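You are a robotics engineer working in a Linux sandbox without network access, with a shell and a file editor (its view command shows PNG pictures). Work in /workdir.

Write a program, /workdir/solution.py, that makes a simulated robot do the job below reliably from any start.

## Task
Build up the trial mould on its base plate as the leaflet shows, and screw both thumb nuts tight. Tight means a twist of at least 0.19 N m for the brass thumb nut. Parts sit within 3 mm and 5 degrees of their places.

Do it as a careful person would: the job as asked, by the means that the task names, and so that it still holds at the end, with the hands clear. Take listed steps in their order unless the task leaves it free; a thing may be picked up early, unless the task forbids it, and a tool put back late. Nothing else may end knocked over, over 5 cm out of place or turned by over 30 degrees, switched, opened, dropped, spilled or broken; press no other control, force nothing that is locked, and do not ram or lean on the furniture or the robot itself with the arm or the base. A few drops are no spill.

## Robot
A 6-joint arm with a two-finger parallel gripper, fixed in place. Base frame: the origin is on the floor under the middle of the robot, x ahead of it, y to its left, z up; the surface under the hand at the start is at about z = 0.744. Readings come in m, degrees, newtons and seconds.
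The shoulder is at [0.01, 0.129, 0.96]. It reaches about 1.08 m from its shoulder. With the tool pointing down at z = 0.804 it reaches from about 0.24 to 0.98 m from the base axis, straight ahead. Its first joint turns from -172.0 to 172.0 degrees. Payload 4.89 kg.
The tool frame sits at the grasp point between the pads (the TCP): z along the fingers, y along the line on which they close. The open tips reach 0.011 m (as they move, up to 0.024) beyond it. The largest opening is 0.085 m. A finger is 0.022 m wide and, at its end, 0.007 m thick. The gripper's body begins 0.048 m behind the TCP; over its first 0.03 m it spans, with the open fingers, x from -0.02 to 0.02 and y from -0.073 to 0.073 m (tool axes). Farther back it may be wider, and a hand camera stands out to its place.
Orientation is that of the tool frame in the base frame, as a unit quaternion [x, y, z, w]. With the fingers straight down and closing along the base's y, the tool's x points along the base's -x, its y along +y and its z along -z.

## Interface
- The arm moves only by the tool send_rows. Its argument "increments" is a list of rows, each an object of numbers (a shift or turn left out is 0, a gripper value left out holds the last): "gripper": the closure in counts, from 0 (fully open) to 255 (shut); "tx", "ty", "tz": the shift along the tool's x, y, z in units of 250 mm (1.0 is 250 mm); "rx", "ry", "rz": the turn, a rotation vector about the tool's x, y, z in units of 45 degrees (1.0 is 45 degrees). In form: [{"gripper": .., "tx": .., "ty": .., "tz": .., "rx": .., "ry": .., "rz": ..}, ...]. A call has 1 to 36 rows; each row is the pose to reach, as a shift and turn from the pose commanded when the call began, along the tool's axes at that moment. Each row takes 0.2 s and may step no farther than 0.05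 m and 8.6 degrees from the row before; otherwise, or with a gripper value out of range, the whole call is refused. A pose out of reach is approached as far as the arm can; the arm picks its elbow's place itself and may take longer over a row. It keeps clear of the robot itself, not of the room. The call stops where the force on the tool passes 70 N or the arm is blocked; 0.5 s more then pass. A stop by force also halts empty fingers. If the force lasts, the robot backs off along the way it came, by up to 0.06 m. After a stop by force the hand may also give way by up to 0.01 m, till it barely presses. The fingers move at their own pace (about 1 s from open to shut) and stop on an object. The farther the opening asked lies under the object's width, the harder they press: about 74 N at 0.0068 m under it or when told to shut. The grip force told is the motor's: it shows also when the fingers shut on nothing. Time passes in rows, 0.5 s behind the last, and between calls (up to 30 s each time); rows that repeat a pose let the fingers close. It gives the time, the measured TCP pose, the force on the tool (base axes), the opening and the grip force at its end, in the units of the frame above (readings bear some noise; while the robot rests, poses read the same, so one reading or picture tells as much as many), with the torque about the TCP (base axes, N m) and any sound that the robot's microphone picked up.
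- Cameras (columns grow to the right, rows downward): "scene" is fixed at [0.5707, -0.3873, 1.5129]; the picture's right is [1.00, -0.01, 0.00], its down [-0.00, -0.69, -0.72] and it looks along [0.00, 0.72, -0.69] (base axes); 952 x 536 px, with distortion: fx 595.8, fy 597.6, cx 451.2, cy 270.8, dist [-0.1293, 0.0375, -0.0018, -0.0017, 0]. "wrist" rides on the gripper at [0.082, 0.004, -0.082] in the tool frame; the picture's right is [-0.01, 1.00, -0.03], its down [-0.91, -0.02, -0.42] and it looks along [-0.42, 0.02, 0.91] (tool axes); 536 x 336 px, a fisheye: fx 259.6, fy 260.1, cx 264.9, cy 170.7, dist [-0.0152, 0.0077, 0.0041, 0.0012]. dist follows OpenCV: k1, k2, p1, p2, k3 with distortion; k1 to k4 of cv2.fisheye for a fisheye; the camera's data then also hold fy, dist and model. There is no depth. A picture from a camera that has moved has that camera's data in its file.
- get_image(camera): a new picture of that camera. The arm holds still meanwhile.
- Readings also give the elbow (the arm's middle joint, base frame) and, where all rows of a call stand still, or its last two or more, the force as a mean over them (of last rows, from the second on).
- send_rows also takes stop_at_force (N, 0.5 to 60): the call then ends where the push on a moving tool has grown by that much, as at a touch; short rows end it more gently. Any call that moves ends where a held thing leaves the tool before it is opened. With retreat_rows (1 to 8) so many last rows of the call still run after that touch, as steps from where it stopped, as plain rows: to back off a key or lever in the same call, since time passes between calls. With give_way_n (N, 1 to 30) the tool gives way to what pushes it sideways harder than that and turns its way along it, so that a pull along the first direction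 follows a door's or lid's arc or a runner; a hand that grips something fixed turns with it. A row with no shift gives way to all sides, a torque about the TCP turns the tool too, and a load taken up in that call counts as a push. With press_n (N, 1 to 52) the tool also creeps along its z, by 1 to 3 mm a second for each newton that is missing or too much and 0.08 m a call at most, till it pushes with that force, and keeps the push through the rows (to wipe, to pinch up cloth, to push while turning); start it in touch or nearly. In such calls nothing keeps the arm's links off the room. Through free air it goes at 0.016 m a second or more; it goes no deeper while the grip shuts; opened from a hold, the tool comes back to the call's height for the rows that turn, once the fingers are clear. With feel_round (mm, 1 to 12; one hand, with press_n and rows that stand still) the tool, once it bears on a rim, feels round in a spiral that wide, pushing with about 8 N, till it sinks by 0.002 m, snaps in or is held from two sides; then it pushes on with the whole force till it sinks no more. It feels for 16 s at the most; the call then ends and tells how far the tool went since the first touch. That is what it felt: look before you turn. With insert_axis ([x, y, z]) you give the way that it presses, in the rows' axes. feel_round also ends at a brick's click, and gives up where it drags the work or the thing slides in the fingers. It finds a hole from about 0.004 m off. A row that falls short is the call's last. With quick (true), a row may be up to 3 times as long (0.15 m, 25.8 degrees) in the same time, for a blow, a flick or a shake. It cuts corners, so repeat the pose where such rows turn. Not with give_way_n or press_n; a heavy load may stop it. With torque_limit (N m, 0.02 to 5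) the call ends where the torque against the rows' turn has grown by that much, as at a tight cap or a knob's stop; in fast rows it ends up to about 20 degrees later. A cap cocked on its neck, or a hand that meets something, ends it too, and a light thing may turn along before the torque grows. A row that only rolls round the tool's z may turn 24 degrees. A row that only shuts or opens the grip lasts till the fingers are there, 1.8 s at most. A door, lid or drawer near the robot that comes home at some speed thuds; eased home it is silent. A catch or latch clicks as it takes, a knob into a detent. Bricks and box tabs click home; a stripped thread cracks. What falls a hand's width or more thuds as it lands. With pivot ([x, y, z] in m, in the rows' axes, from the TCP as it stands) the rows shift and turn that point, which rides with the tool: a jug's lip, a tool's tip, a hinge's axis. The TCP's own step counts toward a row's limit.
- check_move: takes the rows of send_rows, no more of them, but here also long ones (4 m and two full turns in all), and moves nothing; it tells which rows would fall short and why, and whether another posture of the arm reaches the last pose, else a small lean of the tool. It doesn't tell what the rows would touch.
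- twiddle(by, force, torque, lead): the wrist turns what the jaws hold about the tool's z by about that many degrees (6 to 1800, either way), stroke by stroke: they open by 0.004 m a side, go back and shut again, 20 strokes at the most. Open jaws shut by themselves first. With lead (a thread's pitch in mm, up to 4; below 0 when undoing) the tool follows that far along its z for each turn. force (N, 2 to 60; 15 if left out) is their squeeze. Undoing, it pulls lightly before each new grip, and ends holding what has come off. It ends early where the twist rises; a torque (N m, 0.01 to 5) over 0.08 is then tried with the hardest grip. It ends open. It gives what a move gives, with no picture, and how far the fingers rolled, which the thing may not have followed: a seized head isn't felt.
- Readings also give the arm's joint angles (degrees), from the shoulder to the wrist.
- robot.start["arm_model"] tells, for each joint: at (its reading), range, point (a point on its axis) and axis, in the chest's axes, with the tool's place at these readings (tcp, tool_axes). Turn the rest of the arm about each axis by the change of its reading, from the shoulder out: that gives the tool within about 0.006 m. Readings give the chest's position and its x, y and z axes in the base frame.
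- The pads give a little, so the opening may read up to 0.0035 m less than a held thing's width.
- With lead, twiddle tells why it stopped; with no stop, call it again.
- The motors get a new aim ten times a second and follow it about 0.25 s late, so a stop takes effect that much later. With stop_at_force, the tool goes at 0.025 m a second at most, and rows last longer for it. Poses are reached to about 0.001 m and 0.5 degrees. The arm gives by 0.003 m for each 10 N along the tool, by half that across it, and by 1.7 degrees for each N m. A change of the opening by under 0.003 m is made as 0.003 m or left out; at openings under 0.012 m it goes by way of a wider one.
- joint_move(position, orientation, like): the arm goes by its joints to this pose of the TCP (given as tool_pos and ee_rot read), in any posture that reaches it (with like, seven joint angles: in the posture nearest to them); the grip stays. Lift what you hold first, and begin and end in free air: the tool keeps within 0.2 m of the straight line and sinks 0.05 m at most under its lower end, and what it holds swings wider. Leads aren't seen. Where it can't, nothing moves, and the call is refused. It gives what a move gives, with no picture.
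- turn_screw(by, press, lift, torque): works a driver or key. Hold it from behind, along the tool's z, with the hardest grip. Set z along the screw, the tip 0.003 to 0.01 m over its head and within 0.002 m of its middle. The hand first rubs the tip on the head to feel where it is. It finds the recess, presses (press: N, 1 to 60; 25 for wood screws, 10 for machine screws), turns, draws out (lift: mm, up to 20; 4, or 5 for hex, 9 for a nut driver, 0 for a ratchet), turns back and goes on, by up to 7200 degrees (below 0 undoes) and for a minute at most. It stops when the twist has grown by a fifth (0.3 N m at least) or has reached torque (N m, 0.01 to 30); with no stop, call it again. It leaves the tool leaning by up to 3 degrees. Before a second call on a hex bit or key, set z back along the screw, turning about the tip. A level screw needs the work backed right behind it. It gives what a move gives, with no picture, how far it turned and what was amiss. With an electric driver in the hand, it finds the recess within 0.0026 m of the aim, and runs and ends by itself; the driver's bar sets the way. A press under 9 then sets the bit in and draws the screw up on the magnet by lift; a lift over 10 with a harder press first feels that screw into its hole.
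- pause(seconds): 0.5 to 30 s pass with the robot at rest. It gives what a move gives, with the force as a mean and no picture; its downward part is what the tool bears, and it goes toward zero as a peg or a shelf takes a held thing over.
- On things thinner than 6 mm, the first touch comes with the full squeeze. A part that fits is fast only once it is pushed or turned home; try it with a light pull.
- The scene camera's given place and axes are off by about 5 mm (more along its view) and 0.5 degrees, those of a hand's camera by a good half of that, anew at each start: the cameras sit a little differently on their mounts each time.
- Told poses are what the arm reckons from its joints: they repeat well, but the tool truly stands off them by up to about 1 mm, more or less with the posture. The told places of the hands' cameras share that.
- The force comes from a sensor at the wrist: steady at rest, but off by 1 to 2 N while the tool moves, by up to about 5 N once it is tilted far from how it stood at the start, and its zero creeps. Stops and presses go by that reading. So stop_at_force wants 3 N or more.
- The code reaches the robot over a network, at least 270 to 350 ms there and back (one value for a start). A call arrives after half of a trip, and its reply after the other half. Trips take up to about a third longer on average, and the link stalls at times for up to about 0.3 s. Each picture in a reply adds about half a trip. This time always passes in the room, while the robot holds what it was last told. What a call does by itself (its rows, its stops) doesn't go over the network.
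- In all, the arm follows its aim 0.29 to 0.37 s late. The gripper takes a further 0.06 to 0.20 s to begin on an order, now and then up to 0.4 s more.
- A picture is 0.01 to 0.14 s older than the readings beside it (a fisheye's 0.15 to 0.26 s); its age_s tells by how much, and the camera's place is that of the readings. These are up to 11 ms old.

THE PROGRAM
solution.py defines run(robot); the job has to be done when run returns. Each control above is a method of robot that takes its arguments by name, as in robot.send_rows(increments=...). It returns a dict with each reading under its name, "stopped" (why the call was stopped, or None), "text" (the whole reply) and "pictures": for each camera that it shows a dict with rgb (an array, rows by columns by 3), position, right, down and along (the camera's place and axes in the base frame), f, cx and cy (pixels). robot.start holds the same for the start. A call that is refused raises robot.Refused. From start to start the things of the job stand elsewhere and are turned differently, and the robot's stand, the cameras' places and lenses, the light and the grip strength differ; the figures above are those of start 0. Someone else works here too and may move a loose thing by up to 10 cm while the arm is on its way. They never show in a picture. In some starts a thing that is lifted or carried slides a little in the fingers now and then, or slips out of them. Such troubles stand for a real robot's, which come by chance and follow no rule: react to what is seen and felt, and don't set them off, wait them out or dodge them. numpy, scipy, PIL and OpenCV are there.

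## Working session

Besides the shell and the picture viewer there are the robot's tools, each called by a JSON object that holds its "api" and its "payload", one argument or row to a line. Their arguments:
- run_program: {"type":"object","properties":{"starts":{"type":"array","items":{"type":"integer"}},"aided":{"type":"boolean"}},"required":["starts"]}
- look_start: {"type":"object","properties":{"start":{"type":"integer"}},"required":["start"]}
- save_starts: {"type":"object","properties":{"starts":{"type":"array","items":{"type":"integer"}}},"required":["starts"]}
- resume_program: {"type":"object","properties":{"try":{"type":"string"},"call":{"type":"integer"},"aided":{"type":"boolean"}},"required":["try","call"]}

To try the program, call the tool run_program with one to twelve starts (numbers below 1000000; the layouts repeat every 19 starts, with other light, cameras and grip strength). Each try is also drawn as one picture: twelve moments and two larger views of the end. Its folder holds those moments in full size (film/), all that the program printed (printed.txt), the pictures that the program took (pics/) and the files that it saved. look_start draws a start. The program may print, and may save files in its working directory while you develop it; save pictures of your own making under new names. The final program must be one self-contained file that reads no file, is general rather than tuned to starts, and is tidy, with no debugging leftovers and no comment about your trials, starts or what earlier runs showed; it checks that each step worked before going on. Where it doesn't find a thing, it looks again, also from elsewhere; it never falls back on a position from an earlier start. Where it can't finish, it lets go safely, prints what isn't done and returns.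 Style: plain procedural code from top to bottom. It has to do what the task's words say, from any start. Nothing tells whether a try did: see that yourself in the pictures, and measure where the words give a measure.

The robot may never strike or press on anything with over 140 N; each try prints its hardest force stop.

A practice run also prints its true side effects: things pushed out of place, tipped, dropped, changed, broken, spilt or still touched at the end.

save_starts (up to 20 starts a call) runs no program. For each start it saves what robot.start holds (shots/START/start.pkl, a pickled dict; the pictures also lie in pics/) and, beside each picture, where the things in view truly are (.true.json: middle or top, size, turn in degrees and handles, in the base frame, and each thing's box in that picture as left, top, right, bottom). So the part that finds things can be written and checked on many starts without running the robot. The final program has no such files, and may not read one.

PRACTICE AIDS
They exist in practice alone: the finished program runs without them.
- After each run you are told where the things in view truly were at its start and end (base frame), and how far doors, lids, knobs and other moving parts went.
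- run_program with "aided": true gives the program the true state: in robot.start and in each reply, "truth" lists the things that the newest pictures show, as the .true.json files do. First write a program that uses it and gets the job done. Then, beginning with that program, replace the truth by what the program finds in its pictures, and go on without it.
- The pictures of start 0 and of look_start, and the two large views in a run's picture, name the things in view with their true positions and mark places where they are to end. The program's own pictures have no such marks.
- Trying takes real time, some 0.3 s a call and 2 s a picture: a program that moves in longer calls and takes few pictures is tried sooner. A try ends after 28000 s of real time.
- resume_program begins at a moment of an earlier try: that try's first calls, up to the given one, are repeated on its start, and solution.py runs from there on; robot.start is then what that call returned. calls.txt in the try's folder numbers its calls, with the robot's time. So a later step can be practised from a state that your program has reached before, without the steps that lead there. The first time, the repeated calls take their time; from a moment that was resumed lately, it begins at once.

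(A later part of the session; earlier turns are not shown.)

View /workdir/v/m0.png

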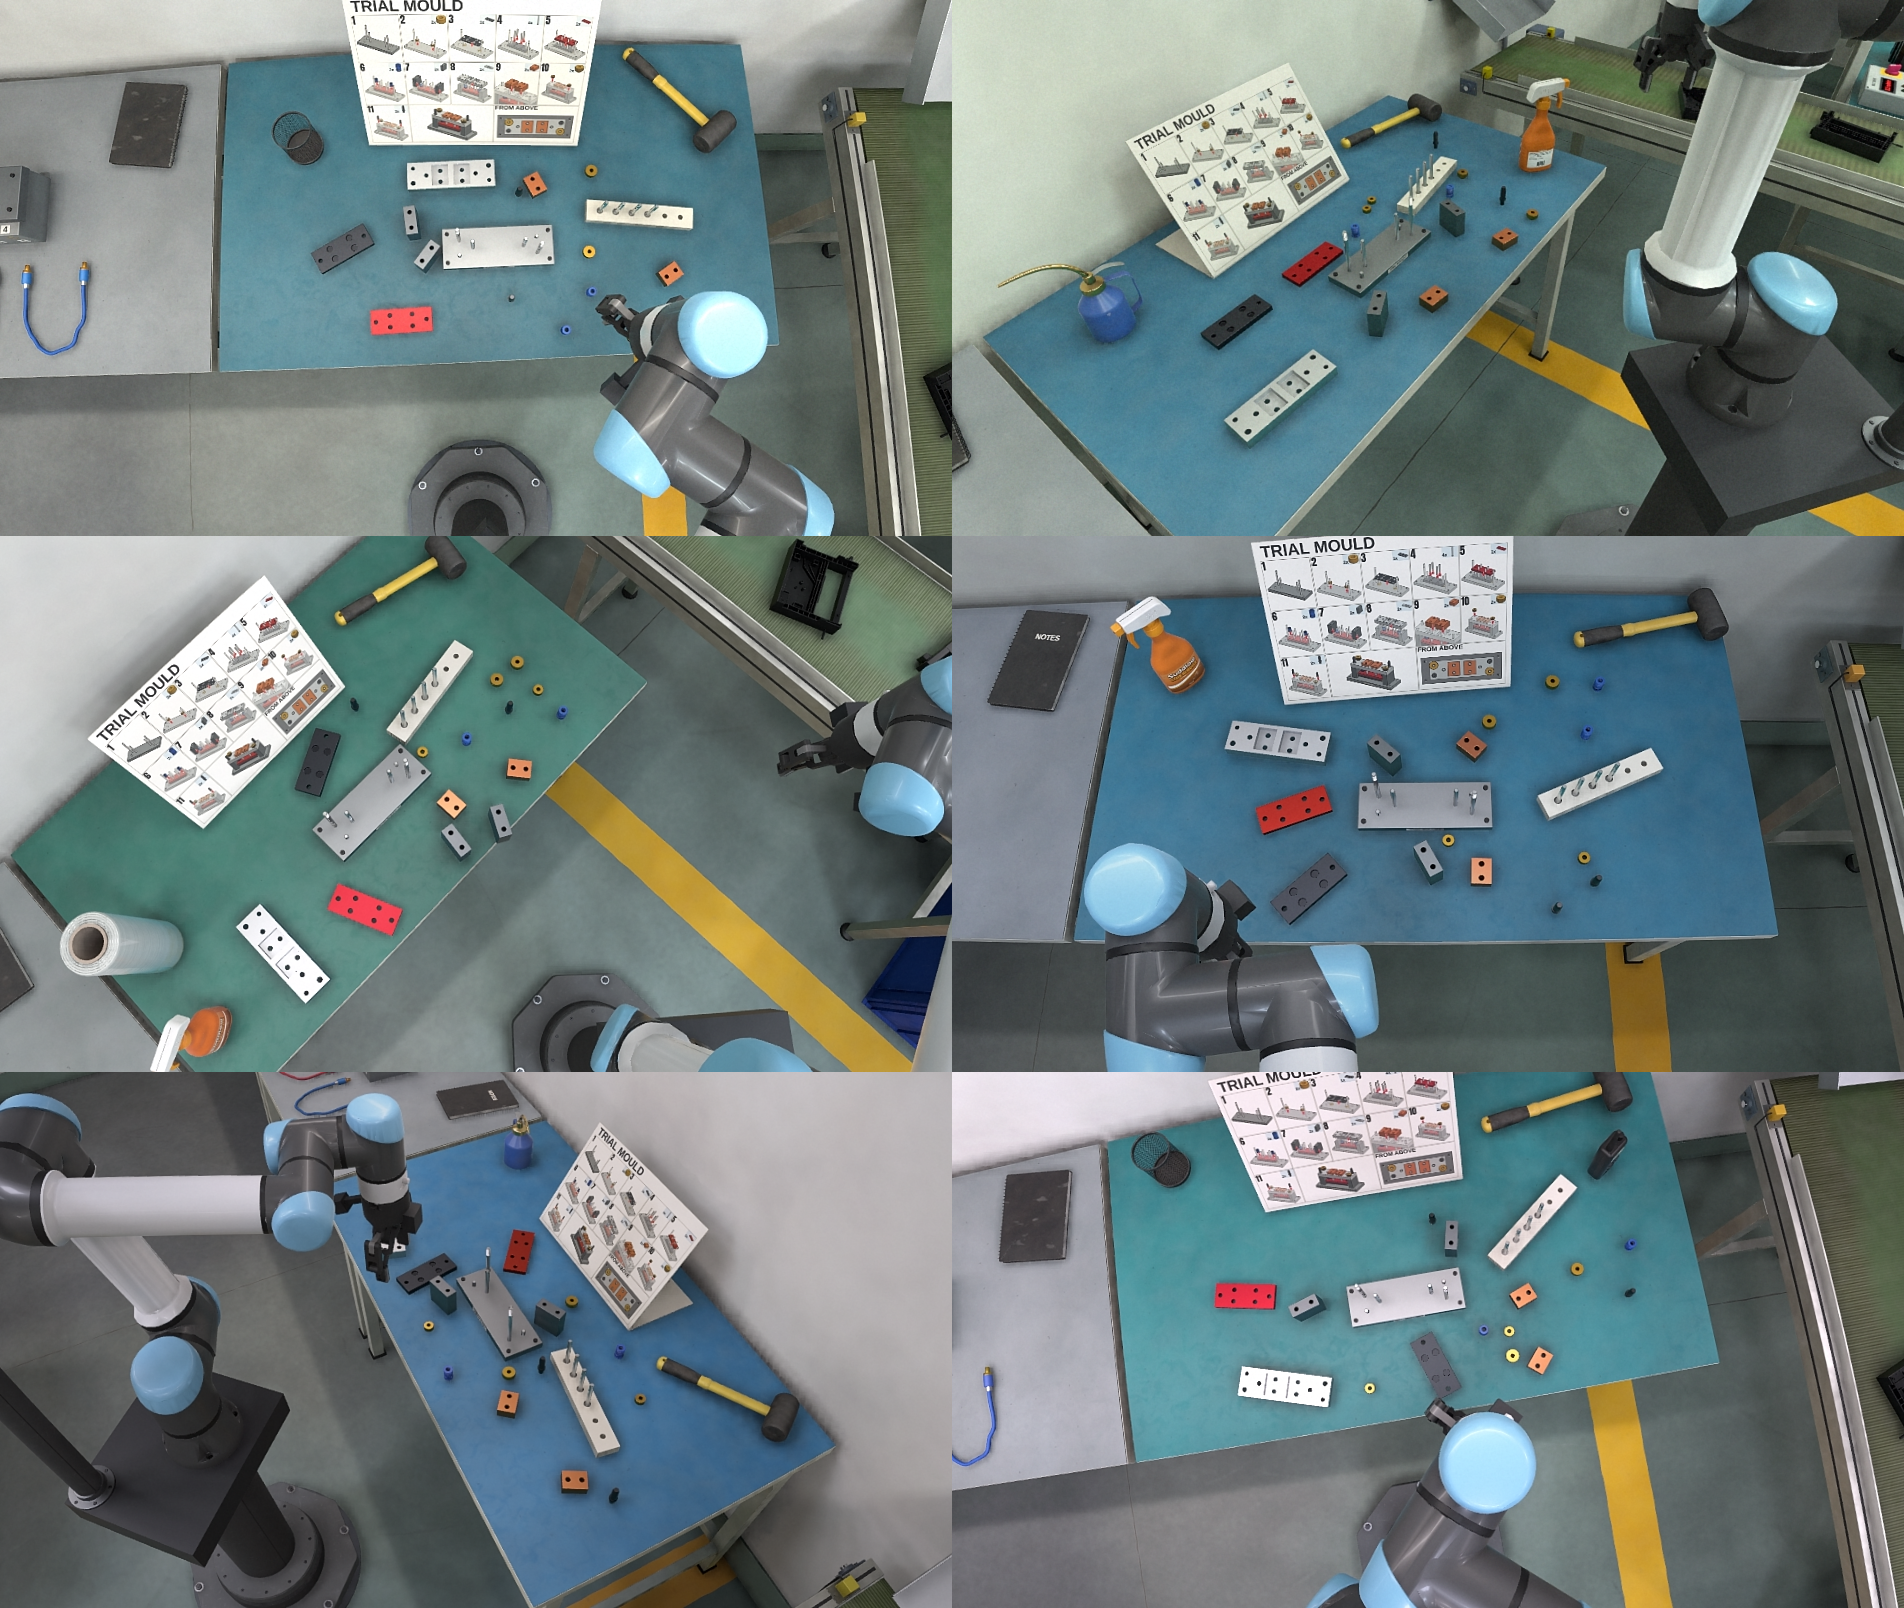

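View /workdir/v/m1.png

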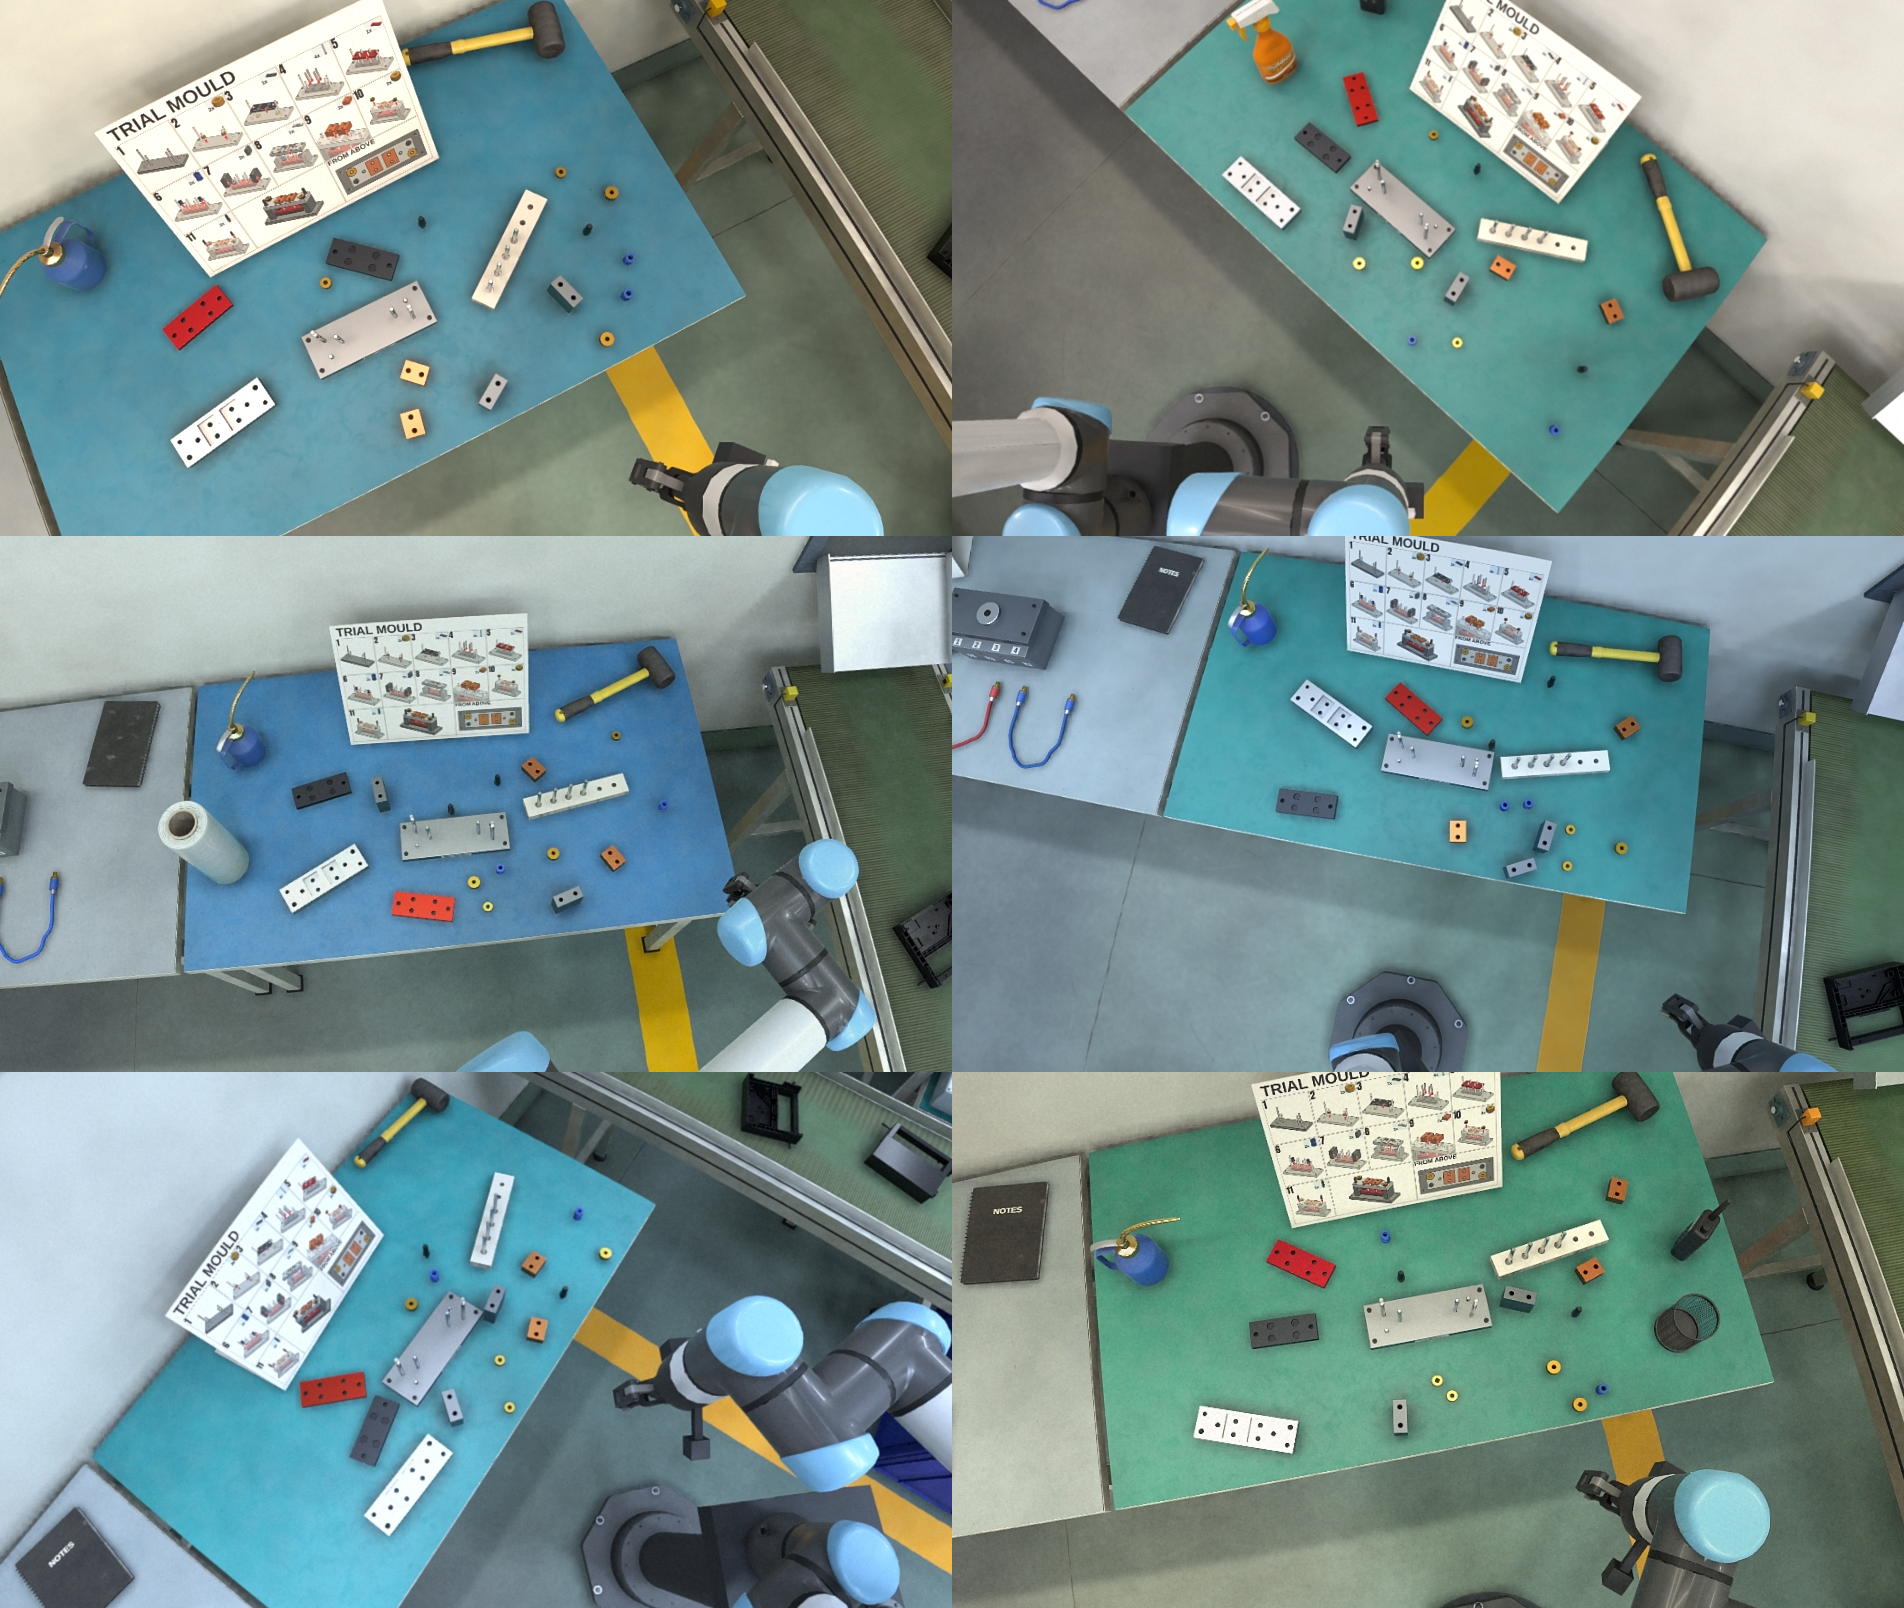

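View /workdir/v/m2.png

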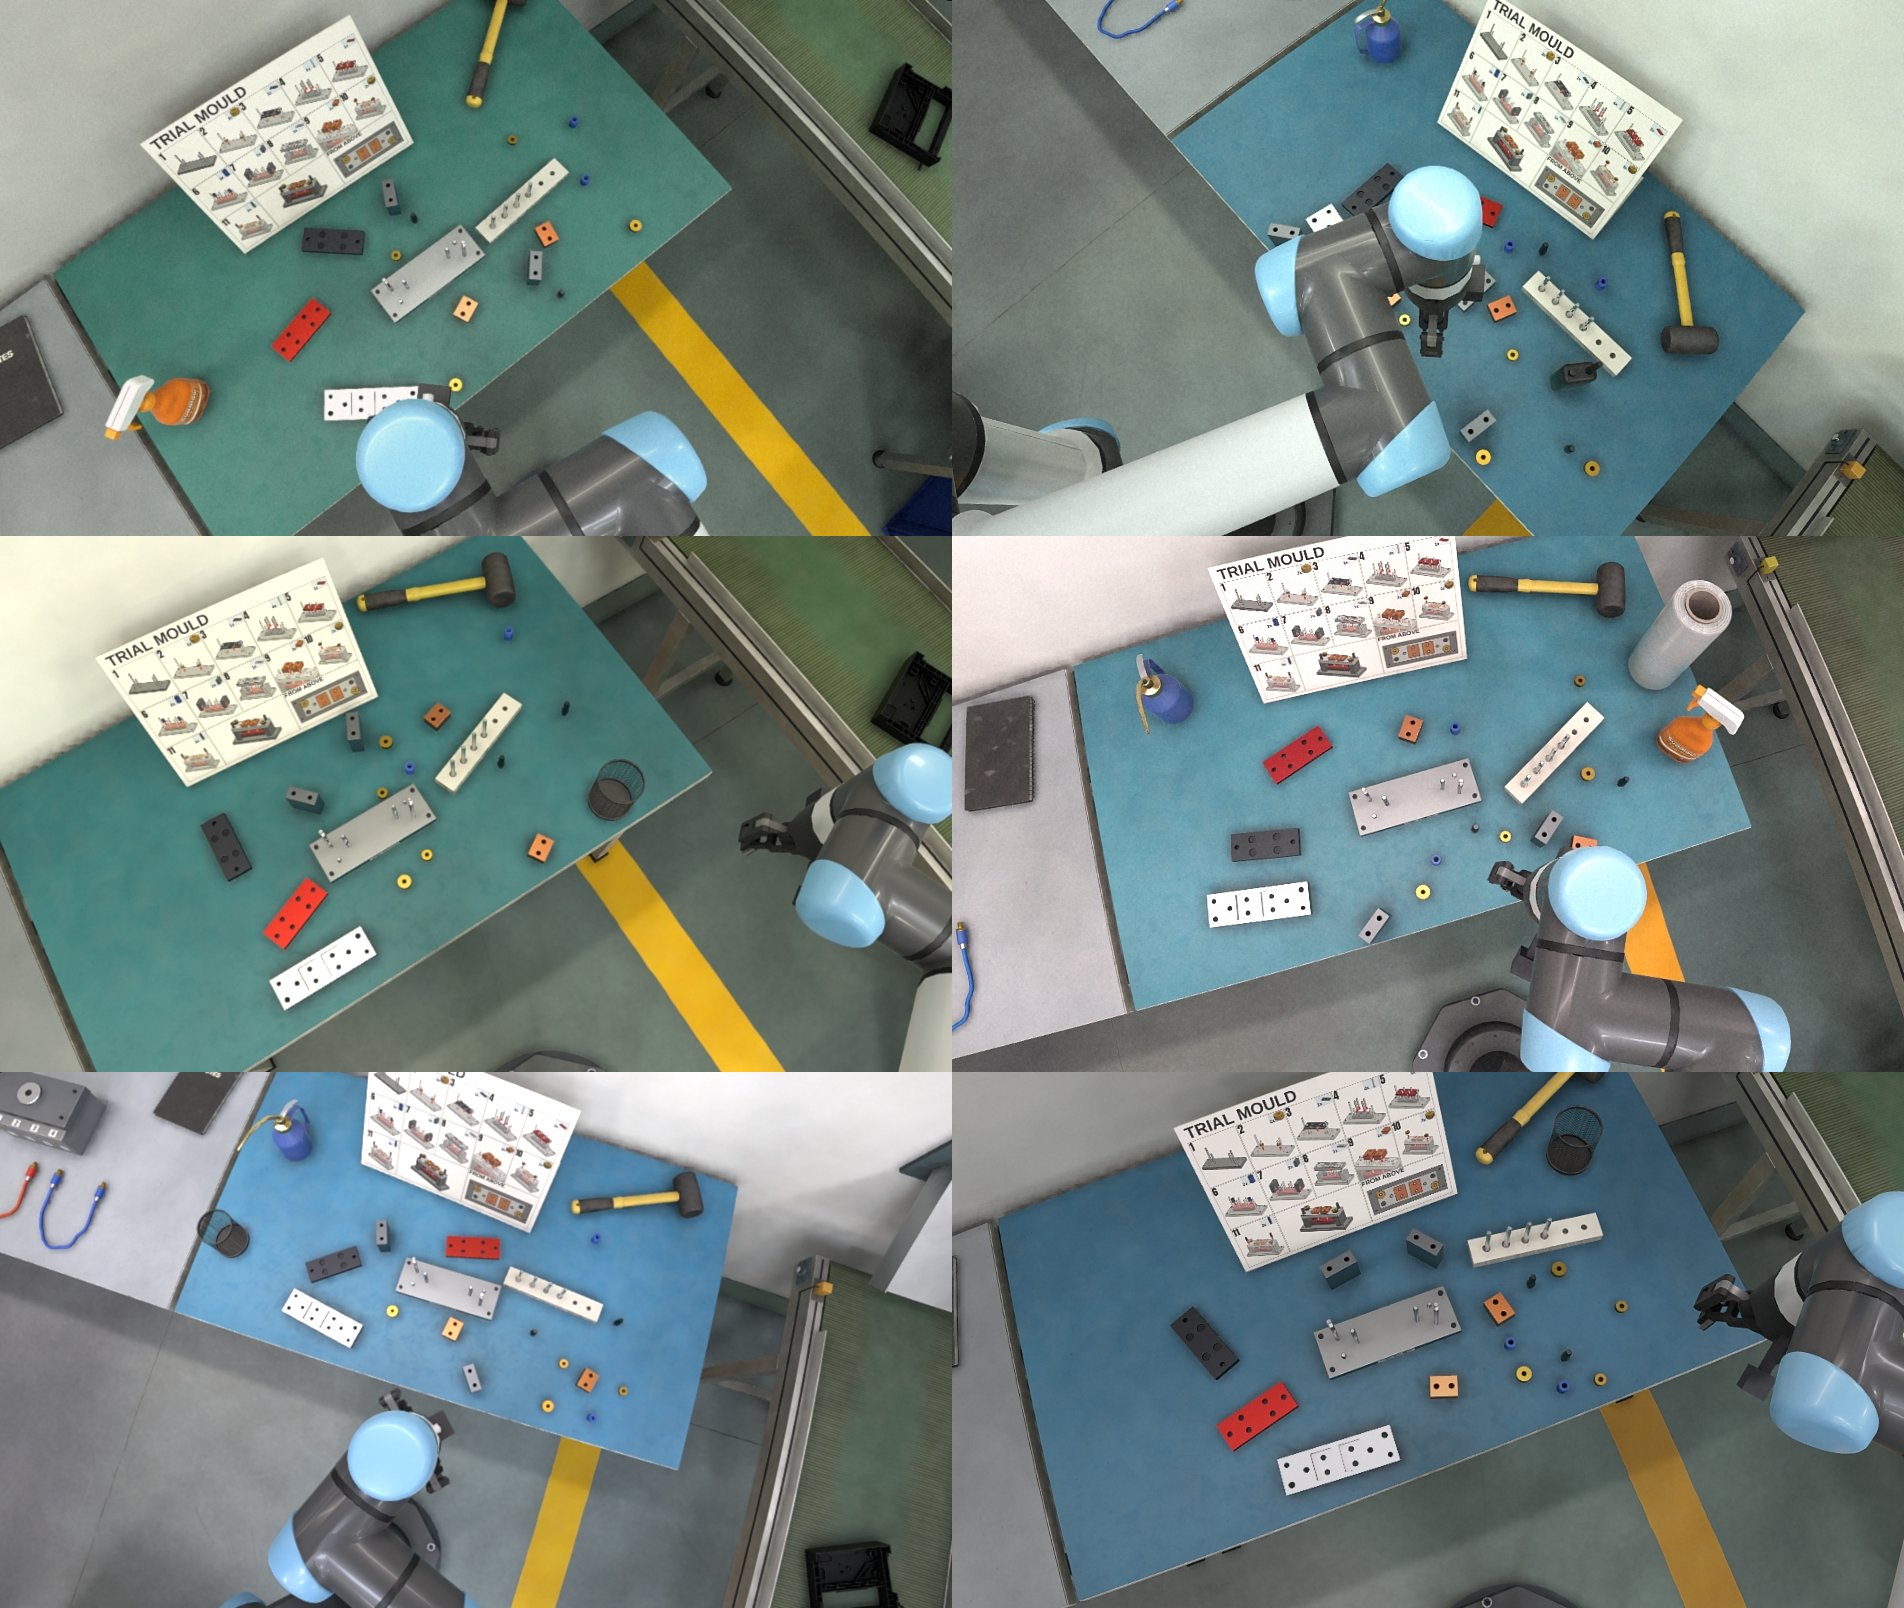

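```bash
cd /workdir && mkdir -p dev && cat > dev/probe_lib.py <<'EOF'
import numpy as np, pickle, time
from scipy.spatial.transform import Rotation as Rot
S = {}
LOG = []
def down(yaw, pitch=0.0):
    """yaw: direction in which the camera looks (deg); pitch>0 turns the camera's view toward straight down"""
    return Rot.from_euler('z', yaw, degrees=True).as_matrix() @ np.diag([-1., 1, -1]) @ Rot.from_euler('y', pitch, degrees=True).as_matrix()
def take(r):
    S['r'] = r
    S['p'] = np.array(r['tool_pos']); S['R'] = Rot.from_quat(r['ee_rot']).as_matrix()
    return r
def move(robot, p, R=None, g=None, step=0.045, hold=0, **kw):
    p = np.array(p, float)
    R = S['Rc'] if R is None else R
    while True:
        d = S['Rc'].T @ (p - S['pc']); w = Rot.from_matrix(S['Rc'].T @ R).as_rotvec(degrees=True)
        n = max(1, int(np.ceil(np.linalg.norm(d) / step)), int(np.ceil(np.linalg.norm(w) / 8.3)))
        m = min(n, 36 - hold)
        rows = []
        for i in list(range(1, m + 1)) + [m] * hold:
            a = d * i / n / .25; b = w * i / n / 45
            row = dict(tx=a[0], ty=a[1], tz=a[2], rx=b[0], ry=b[1], rz=b[2])
            row = {k: float(v) for k, v in row.items()}
            if g is not None: row['gripper'] = g
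            rows.append(row)
        r = take(robot.send_rows(increments=rows, **kw))
        S['pc'] = S['pc'] + S['Rc'] @ d * m / n
        S['Rc'] = S['Rc'] @ Rot.from_rotvec(w * m / n, degrees=True).as_matrix()
        if r['stopped']:
            print('STOP', r['stopped']); S['pc'], S['Rc'] = S['p'], S['R']; return r
        if m == n: return r
def err():
    return np.round((S['p'] - S['pc']) * 1000, 2), np.round(Rot.from_matrix(S['Rc'].T @ S['R']).as_rotvec(degrees=True), 2)
def snap(robot, tag, cam='wrist'):
    r = robot.get_image(camera=cam)
    LOG.append(dict(tag=tag, cam=cam, pic=r['pictures'][cam], r={k: v for k, v in r.items() if k != 'pictures'}, p=S['p'], R=S['R'], pc=S['pc'], Rc=S['Rc']))
    return r
def init(robot):
    take(robot.start); S['pc'], S['Rc'] = S['p'], S['R']
def view(robot, target, dist, yaw, pitch=0.0):
    R = down(yaw, pitch)
    cam = np.array([.082, 0, -.082]); al = np.array([-.42, 0, .907])
    return move(robot, np.array(target) - R @ (cam + al * dist), R)
def save():
    pickle.dump(LOG, open('log.pkl', 'wb'))
EOF
cat > dev/p1.py <<'EOF'
def run(robot):
    init(robot)
    print(robot.start.get('truth'))
    t=time.time()
    r = move(robot, S['p'] + [0, 0, -0.02])
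    print(r['text'], list(r.keys()), list(r['pictures'].keys()), time.time()-t)
    t=time.time()
    r = snap(robot, 'first'); print(r['text'], list(r.keys()), time.time()-t)
    B = np.array([.558, .382, .76])
    for yaw, dist, pitch in [(45, .27, 0), (45, .24, 20), (135, .27, 0), (-45, .27, 0), (-120, .27, 0), (0,.27,0)]:
        t=time.time()
        r = view(robot, B, dist, yaw, pitch); print(r['time_s'], err(), r['joint angles'], time.time()-t)
        r = snap(robot, 'base'); print([x['name'] for x in r.get('truth', {}).get('things', [])] if isinstance(r.get('truth'), dict) else [x['name'] for x in r.get('truth', [])])
    # leaflet
    r = move(robot, [.60,.45,.97], down(54,-25)); snap(robot,'leaflet')
    r = move(robot, [.66,.42,.93], down(54,-25)); snap(robot,'leaflet')
    r = move(robot, [.56,.50,.93], down(54,-25)); snap(robot,'leaflet')
    for name, c, dist in [('core',[.313,.488,.765],.17),('ej',[.362,.584,.757],.17),('ret',[.447,.707,.755],.21),('riser',[.52,.302,.805],.2),('spring',[.677,.478,.76],.18),('pins',[.78,.254,.79],.2),('leader',[.888,.296,.77],.19),('ins',[.72,.16,.76],.17)]:
        move(robot, [S['pc'][0], S['pc'][1], 1.0])
        move(robot, [c[0], c[1], 1.0], down(54 if name!='ins' else 140))
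        r = view(robot, c, dist, 54 if name!='ins' else 140, 0); print(name, r['time_s'], err())
        r = snap(robot, name); print(r.get('truth'))
    snap(robot, 'sc', 'scene')
    move(robot, [S['pc'][0], S['pc'][1], 1.0])
    for g in [30,60,90,120,150,180,200,220,230,255,0]:
        r = move(robot, S['pc'], g=g); print(g, r['time_s'], r['width'], r['finger_force'])
    save()
EOF
cat dev/probe_lib.py dev/p1.py > solution.py
```

```text
(no output)
```

{"api": "run_program", "payload": {
  "starts": [0],
  "aided": true
}}

```text
start 0: the program ran to its end; ended at 98 s after 65 calls; force stops 0; side effects: none; picture: runs/002_start0/film.png
truly, at the start (base frame, m): black ejector plate middle [0.362, 0.584, 0.75], turned -37.0 degrees; red retainer plate middle [0.447, 0.707, 0.749], turned 40.0 degrees; silver core plate middle [0.313, 0.488, 0.755], turned 132.0 degrees; ejector pin middle [0.736, 0.281, 0.793], turned 93.0 degrees; ejector pin middle [0.766, 0.263, 0.793], turned 162.0 degrees; ejector pin middle [0.796, 0.245, 0.793], turned 74.0 degrees; ejector pin middle [0.826, 0.227, 0.793], turned 97.0 degrees; brass stop collar middle [0.751, 0.012, 0.749], turned 4.0 degrees; blue return spring middle [0.677, 0.478, 0.758], turned 135.0 degrees; grey riser block middle [0.529, 0.632, 0.775], turned 171.0 degrees; copper core insert middle [0.908, 0.113, 0.755], turned -110.0 degrees; black leader pin middle [0.888, 0.296, 0.769], turned 161.0 degrees; brass stop collar middle [0.646, 0.259, 0.749], turned -18.0 degrees; blue return spring middle [0.495, 0.223, 0.758], turned -99.0 degrees; grey riser block middle [0.52, 0.302, 0.775], turned 56.0 degrees; copper core insert middle [0.706, 0.144, 0.755], turned 73.0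 degrees
truly, at the end (base frame, m): black ejector plate middle [0.362, 0.584, 0.75], turned -37.0 degrees; red retainer plate middle [0.447, 0.707, 0.749], turned 40.0 degrees; silver core plate middle [0.313, 0.488, 0.755], turned 132.0 degrees; ejector pin middle [0.736, 0.281, 0.793], turned 93.0 degrees; ejector pin middle [0.766, 0.263, 0.793], turned 162.0 degrees; ejector pin middle [0.796, 0.245, 0.793], turned 74.0 degrees; ejector pin middle [0.826, 0.227, 0.793], turned 97.0 degrees; brass stop collar middle [0.751, 0.012, 0.749], turned 4.0 degrees; blue return spring middle [0.677, 0.478, 0.758], turned 135.0 degrees; grey riser block middle [0.529, 0.632, 0.775], turned 171.0 degrees; copper core insert middle [0.908, 0.113, 0.755], turned -110.0 degrees; black leader pin middle [0.888, 0.296, 0.769], turned 161.0 degrees; brass stop collar middle [0.646, 0.259, 0.749], turned -18.0 degrees; blue return spring middle [0.495, 0.223, 0.758], turned -99.0 degrees; grey riser block middle [0.52, 0.302, 0.775], turned 56.0 degrees; copper core insert middle [0.706, 0.144, 0.755], turned 73.0 degrees
[0.13, 0.052, 0.012], 'yaw': -37.0, 'tilt': 0, 'foot_top_z': [0.744, 0.757]}, {'name': 'red retainer plate', 'centre': [0.447, 0.707, 0.749], 'size': [0.13, 0.052, 0.01], 'yaw': 40.0, 'tilt': 0, 'foot_top_z': [0.744, 0.755]}, {'name': 'silver core plate', 'centre': [0.313, 0.488, 0.755], 'size': [0.19, 0.06, 0.021], 'yaw': 132.0, 'tilt': 0, 'foot_top_z': [0.744, 0.765]}, {'name': 'ejector pin', 'centre': [0.736, 0.281, 0.793], 'size': [0.013, 0.013, 0.075], 'yaw': 93.0, 'tilt': 0, 'foot_top_z': [0.756, 0.831]}, {'name': 'ejector pin', 'centre': [0.766, 0.263, 0.793], 'size': [0.013, 0.013, 0.075], 'yaw': 162.0, 'tilt': 0, 'foot_top_z': [0.756, 0.831]}, {'name':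 'ejector pin', 'centre': [0.796, 0.245, 0.793], 'size': [0.013, 0.013, 0.075], 'yaw': 74.0, 'tilt': 0, 'foot_top_z': [0.756, 0.831]}, {'name': 'ejector pin', 'centre': [0.826, 0.227, 0.793], 'size': [0.013, 0.013, 0.075], 'yaw': 97.0, 'tilt': 0, 'foot_top_z': [0.756, 0.831]}, {'name': 'brass stop collar', 'centre': [0.751, 0.012, 0.749], 'size': [0.021, 0.02, 0.01], 'yaw': 4.0, 'tilt': 0, 'foot_top_z': [0.744, 0.755]}, {'name': 'blue return spring', 'centre': [0.677, 0.478, 0.758], 'size': [0.019, 0.018, 0.027], 'yaw': 135.0, 'tilt': 0, 'foot_top_z': [0.744, 0.771]}, {'name': 'grey riser block', 'centre': [0.529, 0.632, 0.775], 'size': [0.025, 0.06, 0.061], 'yaw': 171.0, 'tilt': 0, 'foot_top_z': [0.744, 0.805]}, {'name': 'copper core insert', 'centre': [0.908, 0.113, 0.755], 'size': [0.035, 0.045, 0.022], 'yaw': -110.0, 'tilt': 0, 'foot_top_z': [0.744, 0.766]}, {'name': 'black leader pin', 'centre': [0.888, 0.296, 0.769], 'size': [0.015, 0.015, 0.05], 'yaw': 161.0, 'tilt': 0, 'foot_top_z': [0.744, 0.794]}, {'name': 'brass stop collar', 'centre': [0.646, 0.259, 0.749], 'size': [0.021, 0.02, 0.01], 'yaw': -18.0, 'tilt': 0, 'foot_top_z': [0.744, 0.755]}, {'name': 'blue return spring', 'centre': [0.495, 0.223, 0.758], 'size': [0.019, 0.018, 0.027], 'yaw': -99.0, 'tilt': 0, 'foot_top_z': [0.744, 0.771]}, {'name': 'grey riser block', 'centre': [0.52, 0.302, 0.775], 'size': [0.025, 0.06, 0.061], 'yaw': 56.0, 'tilt': 0, 'foot_top_z': [0.744, 0.805]}, {'name': 'copper core insert', 'centre': [0.706, 0.144, 0.755], 'size': [0.035, 0.045, 0.022], 'yaw': 73.0, 'tilt': 0, 'foot_top_z': [0.744, 0.766]}]
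30 82.6 0.0752 0.0
60 83.9 0.0651 0.0
90 85.4 0.0552 0.1
120 86.7 0.0453 0.0
150 88.2 0.0352 0.1
180 89.5 0.0253 0.0
200 90.8 0.0184 0.0
220 92.1 0.0113 0.0
230 93.8 0.0085 0.0
255 95.1 0.0 59.2
0 97.4 0.0849 0.1
```

```bash
cd /workdir; ls runs runs/002_start0 runs/002_start0/pics | head -60; cut -c1-330 runs/002_start0/printed.txt | grep -v "^\[{" | head -70
```

```text
runs:
002_start0

runs/002_start0:
calls.txt
film
film.png
log.pkl
pics
printed.txt
solution.py

runs/002_start0/pics:
000_scene.json
000_scene.png
000_wrist.json
000_wrist.png
002_wrist.json
002_wrist.png
004_wrist.json
004_wrist.png
007_wrist.json
007_wrist.png
009_wrist.json
009_wrist.png
012_wrist.json
012_wrist.png
014_wrist.json
014_wrist.png
017_wrist.json
017_wrist.png
019_wrist.json
019_wrist.png
021_wrist.json
021_wrist.png
024_wrist.json
024_wrist.png
029_wrist.json
029_wrist.png
034_wrist.json
034_wrist.png
039_wrist.json
039_wrist.png
044_wrist.json
044_wrist.png
049_wrist.json
049_wrist.png
054_wrist.json
054_wrist.png
059_wrist.json
059_wrist.png
064_wrist.json
064_wrist.png
065_scene.json
065_scene.png
time_s: 1.0
tool_pos: [0.5212, 0.3223, 1.1084]
ee_rot: [0.0, 1.0, 0.0, 0.0]
ft_force: [0.0, -0.2, 0.4]
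wrist_torque: [0.04, 0.0, 0.02]
width: 0.0851
finger_force: 0.0
joint angles: [21.2, 7.5, 0.0, 87.0, 94.5, 90.0, 21.2]
elbow: [0.1092, 0.0272, 1.3812]
joints allow a turn about the tool's z of: [150.0, -190.0]
chest position: [0.0, 0.0, 0.9599]
chest axes: [[1.0, 0.0, 0.0], [0.0, 1.0, 0.0], [0.0, 0.0, 1.0]] ['stopped', 'text', 'time_s', 'tool_pos', 'ee_rot', 'ft_force', 'wrist_torque', 'width', 'finger_force', 'joint angles', 'elbow', "joints allow a turn about the tool's z of", 'chest position', 'chest axes', 'truth', 'pictures'] [] 0.43515896797180176
taken ['stopped', 'text', 'taken', 'truth', 'pictures'] 0.7841331958770752
3.5 (array([ 0.1 , -0.3 , -0.19]), array([0.06, 0.15, 0.08])) [24.1, 19.6, 0.0, 100.3, 119.7, 90.1, -20.8] 0.9214785099029541
['black ejector plate', 'red retainer plate', 'silver core plate', 'ejector pin', 'ejector pin', 'ejector pin', 'ejector pin', 'brass stop collar', 'blue return spring', 'grey riser block', 'copper core insert', 'black leader pin', 'brass stop collar', 'blue return spring', 'grey riser block', 'copper core insert']
5.5 (array([ 0.48, -0.42,  0.77]), array([-0.09,  0.04,  0.08])) [28.1, 38.5, 0.0, 72.1, 91.4, 95.6, -15.8] 0.6545183658599854
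['black ejector plate', 'red retainer plate', 'silver core plate', 'ejector pin', 'ejector pin', 'ejector pin', 'ejector pin', 'brass stop collar', 'blue return spring', 'grey riser block', 'copper core insert', 'black leader pin', 'brass stop collar', 'blue return spring', 'grey riser block', 'copper core insert']
9.2 (array([ 0.6 , -0.4 ,  0.41]), array([ 0.  , -0.  , -0.08])) [22.4, 23.8, 0.0, 94.1, 118.0, 90.0, -112.8] 1.3609514236450195
['black ejector plate', 'red retainer plate', 'silver core plate', 'ejector pin', 'ejector pin', 'ejector pin', 'ejector pin', 'brass stop collar', 'blue return spring', 'grey riser block', 'copper core insert', 'black leader pin', 'brass stop collar', 'blue return spring', 'grey riser block', 'copper core insert']
15.0 (array([ 0.1 , -0.2 , -0.49]), array([-0.09, -0.21,  0.18])) [28.0, 22.8, 0.0, 95.8, 118.7, 90.1, 73.2] 2.136831045150757
['black ejector plate', 'red retainer plate', 'silver core plate', 'ejector pin', 'ejector pin', 'ejector pin', 'ejector pin', 'brass stop collar', 'blue return spring', 'grey riser block', 'copper core insert', 'black leader pin', 'brass stop collar', 'blue return spring', 'grey riser block', 'copper core insert']
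18.3 (array([ 0.6 , -0.59, -0.19]), array([ 0.06, -0.1 , -0.  ])) [26.7, 26.9, 0.0, 89.5, 116.3, 90.0, 146.7] 1.2420156002044678
['black ejector plate', 'red retainer plate', 'silver core plate', 'ejector pin', 'ejector pin', 'ejector pin', 'ejector pin', 'brass stop collar', 'blue return spring', 'grey riser block', 'copper core insert', 'black leader pin', 'brass stop collar', 'blue return spring', 'grey riser block', 'copper core insert']
22.7 (array([ 0.6 , -0.1 , -0.09]), array([ 0.23, -0.  ,  0.11])) [26.5, 20.3, 0.0, 99.2, 119.5, 90.2, 26.6] 1.5393528938293457
['black ejector plate', 'red retainer plate', 'silver core plate', 'ejector pin', 'ejector pin', 'ejector pin', 'ejector pin', 'brass stop collar', 'blue return spring', 'grey riser block', 'copper core insert', 'black leader pin', 'brass stop collar', 'blue return spring', 'grey riser block', 'copper core insert']
core 36.6 (array([ 0.37,  0.22, -0.19]), array([ 0.1 ,  0.05, -0.  ]))
ej 42.0 (array([ 1.07,  0.02, -0.59]), array([ 0.1 ,  0.05, -0.  ]))
ret 47.5 (array([ 0.64, -0.28, -0.17]), array([ 0.1 ,  0.05, -0.  ]))
riser 54.0 (array([ 0.78,  0.12, -0.1 ]), array([ 0.15, -0.05, -0.  ]))
spring 59.8 (array([ 1.14, -0.38, -0.76]), array([ 0.1 ,  0.05, -0.  ]))
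pins 65.6 (array([ 0.68, -0.38, -0.  ]), array([ 0.1 ,  0.05, -0.  ]))
leader 71.3 (array([ 0.71, -0.28,  0.57]), array([-0.05,  0.1 , -0.  ]))
ins 78.5 (array([ 0.42,  0.09, -0.09]), array([-0.18,  0.19,  0.13]))
30 82.6 0.0752 0.0
60 83.9 0.0651 0.0
90 85.4 0.0552 0.1
120 86.7 0.0453 0.0
150 88.2 0.0352 0.1
180 89.5 0.0253 0.0
200 90.8 0.0184 0.0
220 92.1 0.0113 0.0
230 93.8 0.0085 0.0
255 95.1 0.0 59.2
0 97.4 0.0849 0.1
```

```bash
cd /workdir && cat > dev/show.py <<'EOF'
import cv2, numpy as np, pickle, sys
def montage(ims, cols, out, sc=1.0, labels=None):
    ims=[cv2.resize(np.ascontiguousarray(i),None,fx=sc,fy=sc,interpolation=cv2.INTER_CUBIC if sc>1 else cv2.INTER_AREA) for i in ims]
    ims=[np.dstack([i]*3) if i.ndim==2 else i for i in ims]
    h=max(i.shape[0] for i in ims); w=max(i.shape[1] for i in ims)
    rows=(len(ims)+cols-1)//cols
    M=np.zeros((rows*h,cols*w,3),np.uint8)
    for k,i in enumerate(ims):
        M[k//cols*h:k//cols*h+i.shape[0],k%cols*w:k%cols*w+i.shape[1]]=np.clip(i,0,255)
        if labels: cv2.putText(M,str(labels[k]),(k%cols*w+3,k//cols*h+14),0,.45,(255,255,0),1)
    cv2.imwrite(out,M[...,::-1])
EOF
python3 -c "
import sys; sys.path.insert(0,'dev')
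from show import *
L=pickle.load(open('runs/002_start0/log.pkl','rb'))
print([(i,l['tag']) for i,l in enumerate(L)])
montage([L[i]['pic']['rgb'] for i in (1,2,3,7)],2,'v/a.png',1.75)
montage([L[i]['pic']['rgb'][40:290,110:430] for i in range(10,18)],4,'v/b.png',1.5)
"
```

```text
[(0, 'first'), (1, 'base'), (2, 'base'), (3, 'base'), (4, 'base'), (5, 'base'), (6, 'base'), (7, 'leaflet'), (8, 'leaflet'), (9, 'leaflet'), (10, 'core'), (11, 'ej'), (12, 'ret'), (13, 'riser'), (14, 'spring'), (15, 'pins'), (16, 'leader'), (17, 'ins'), (18, 'sc')]
```

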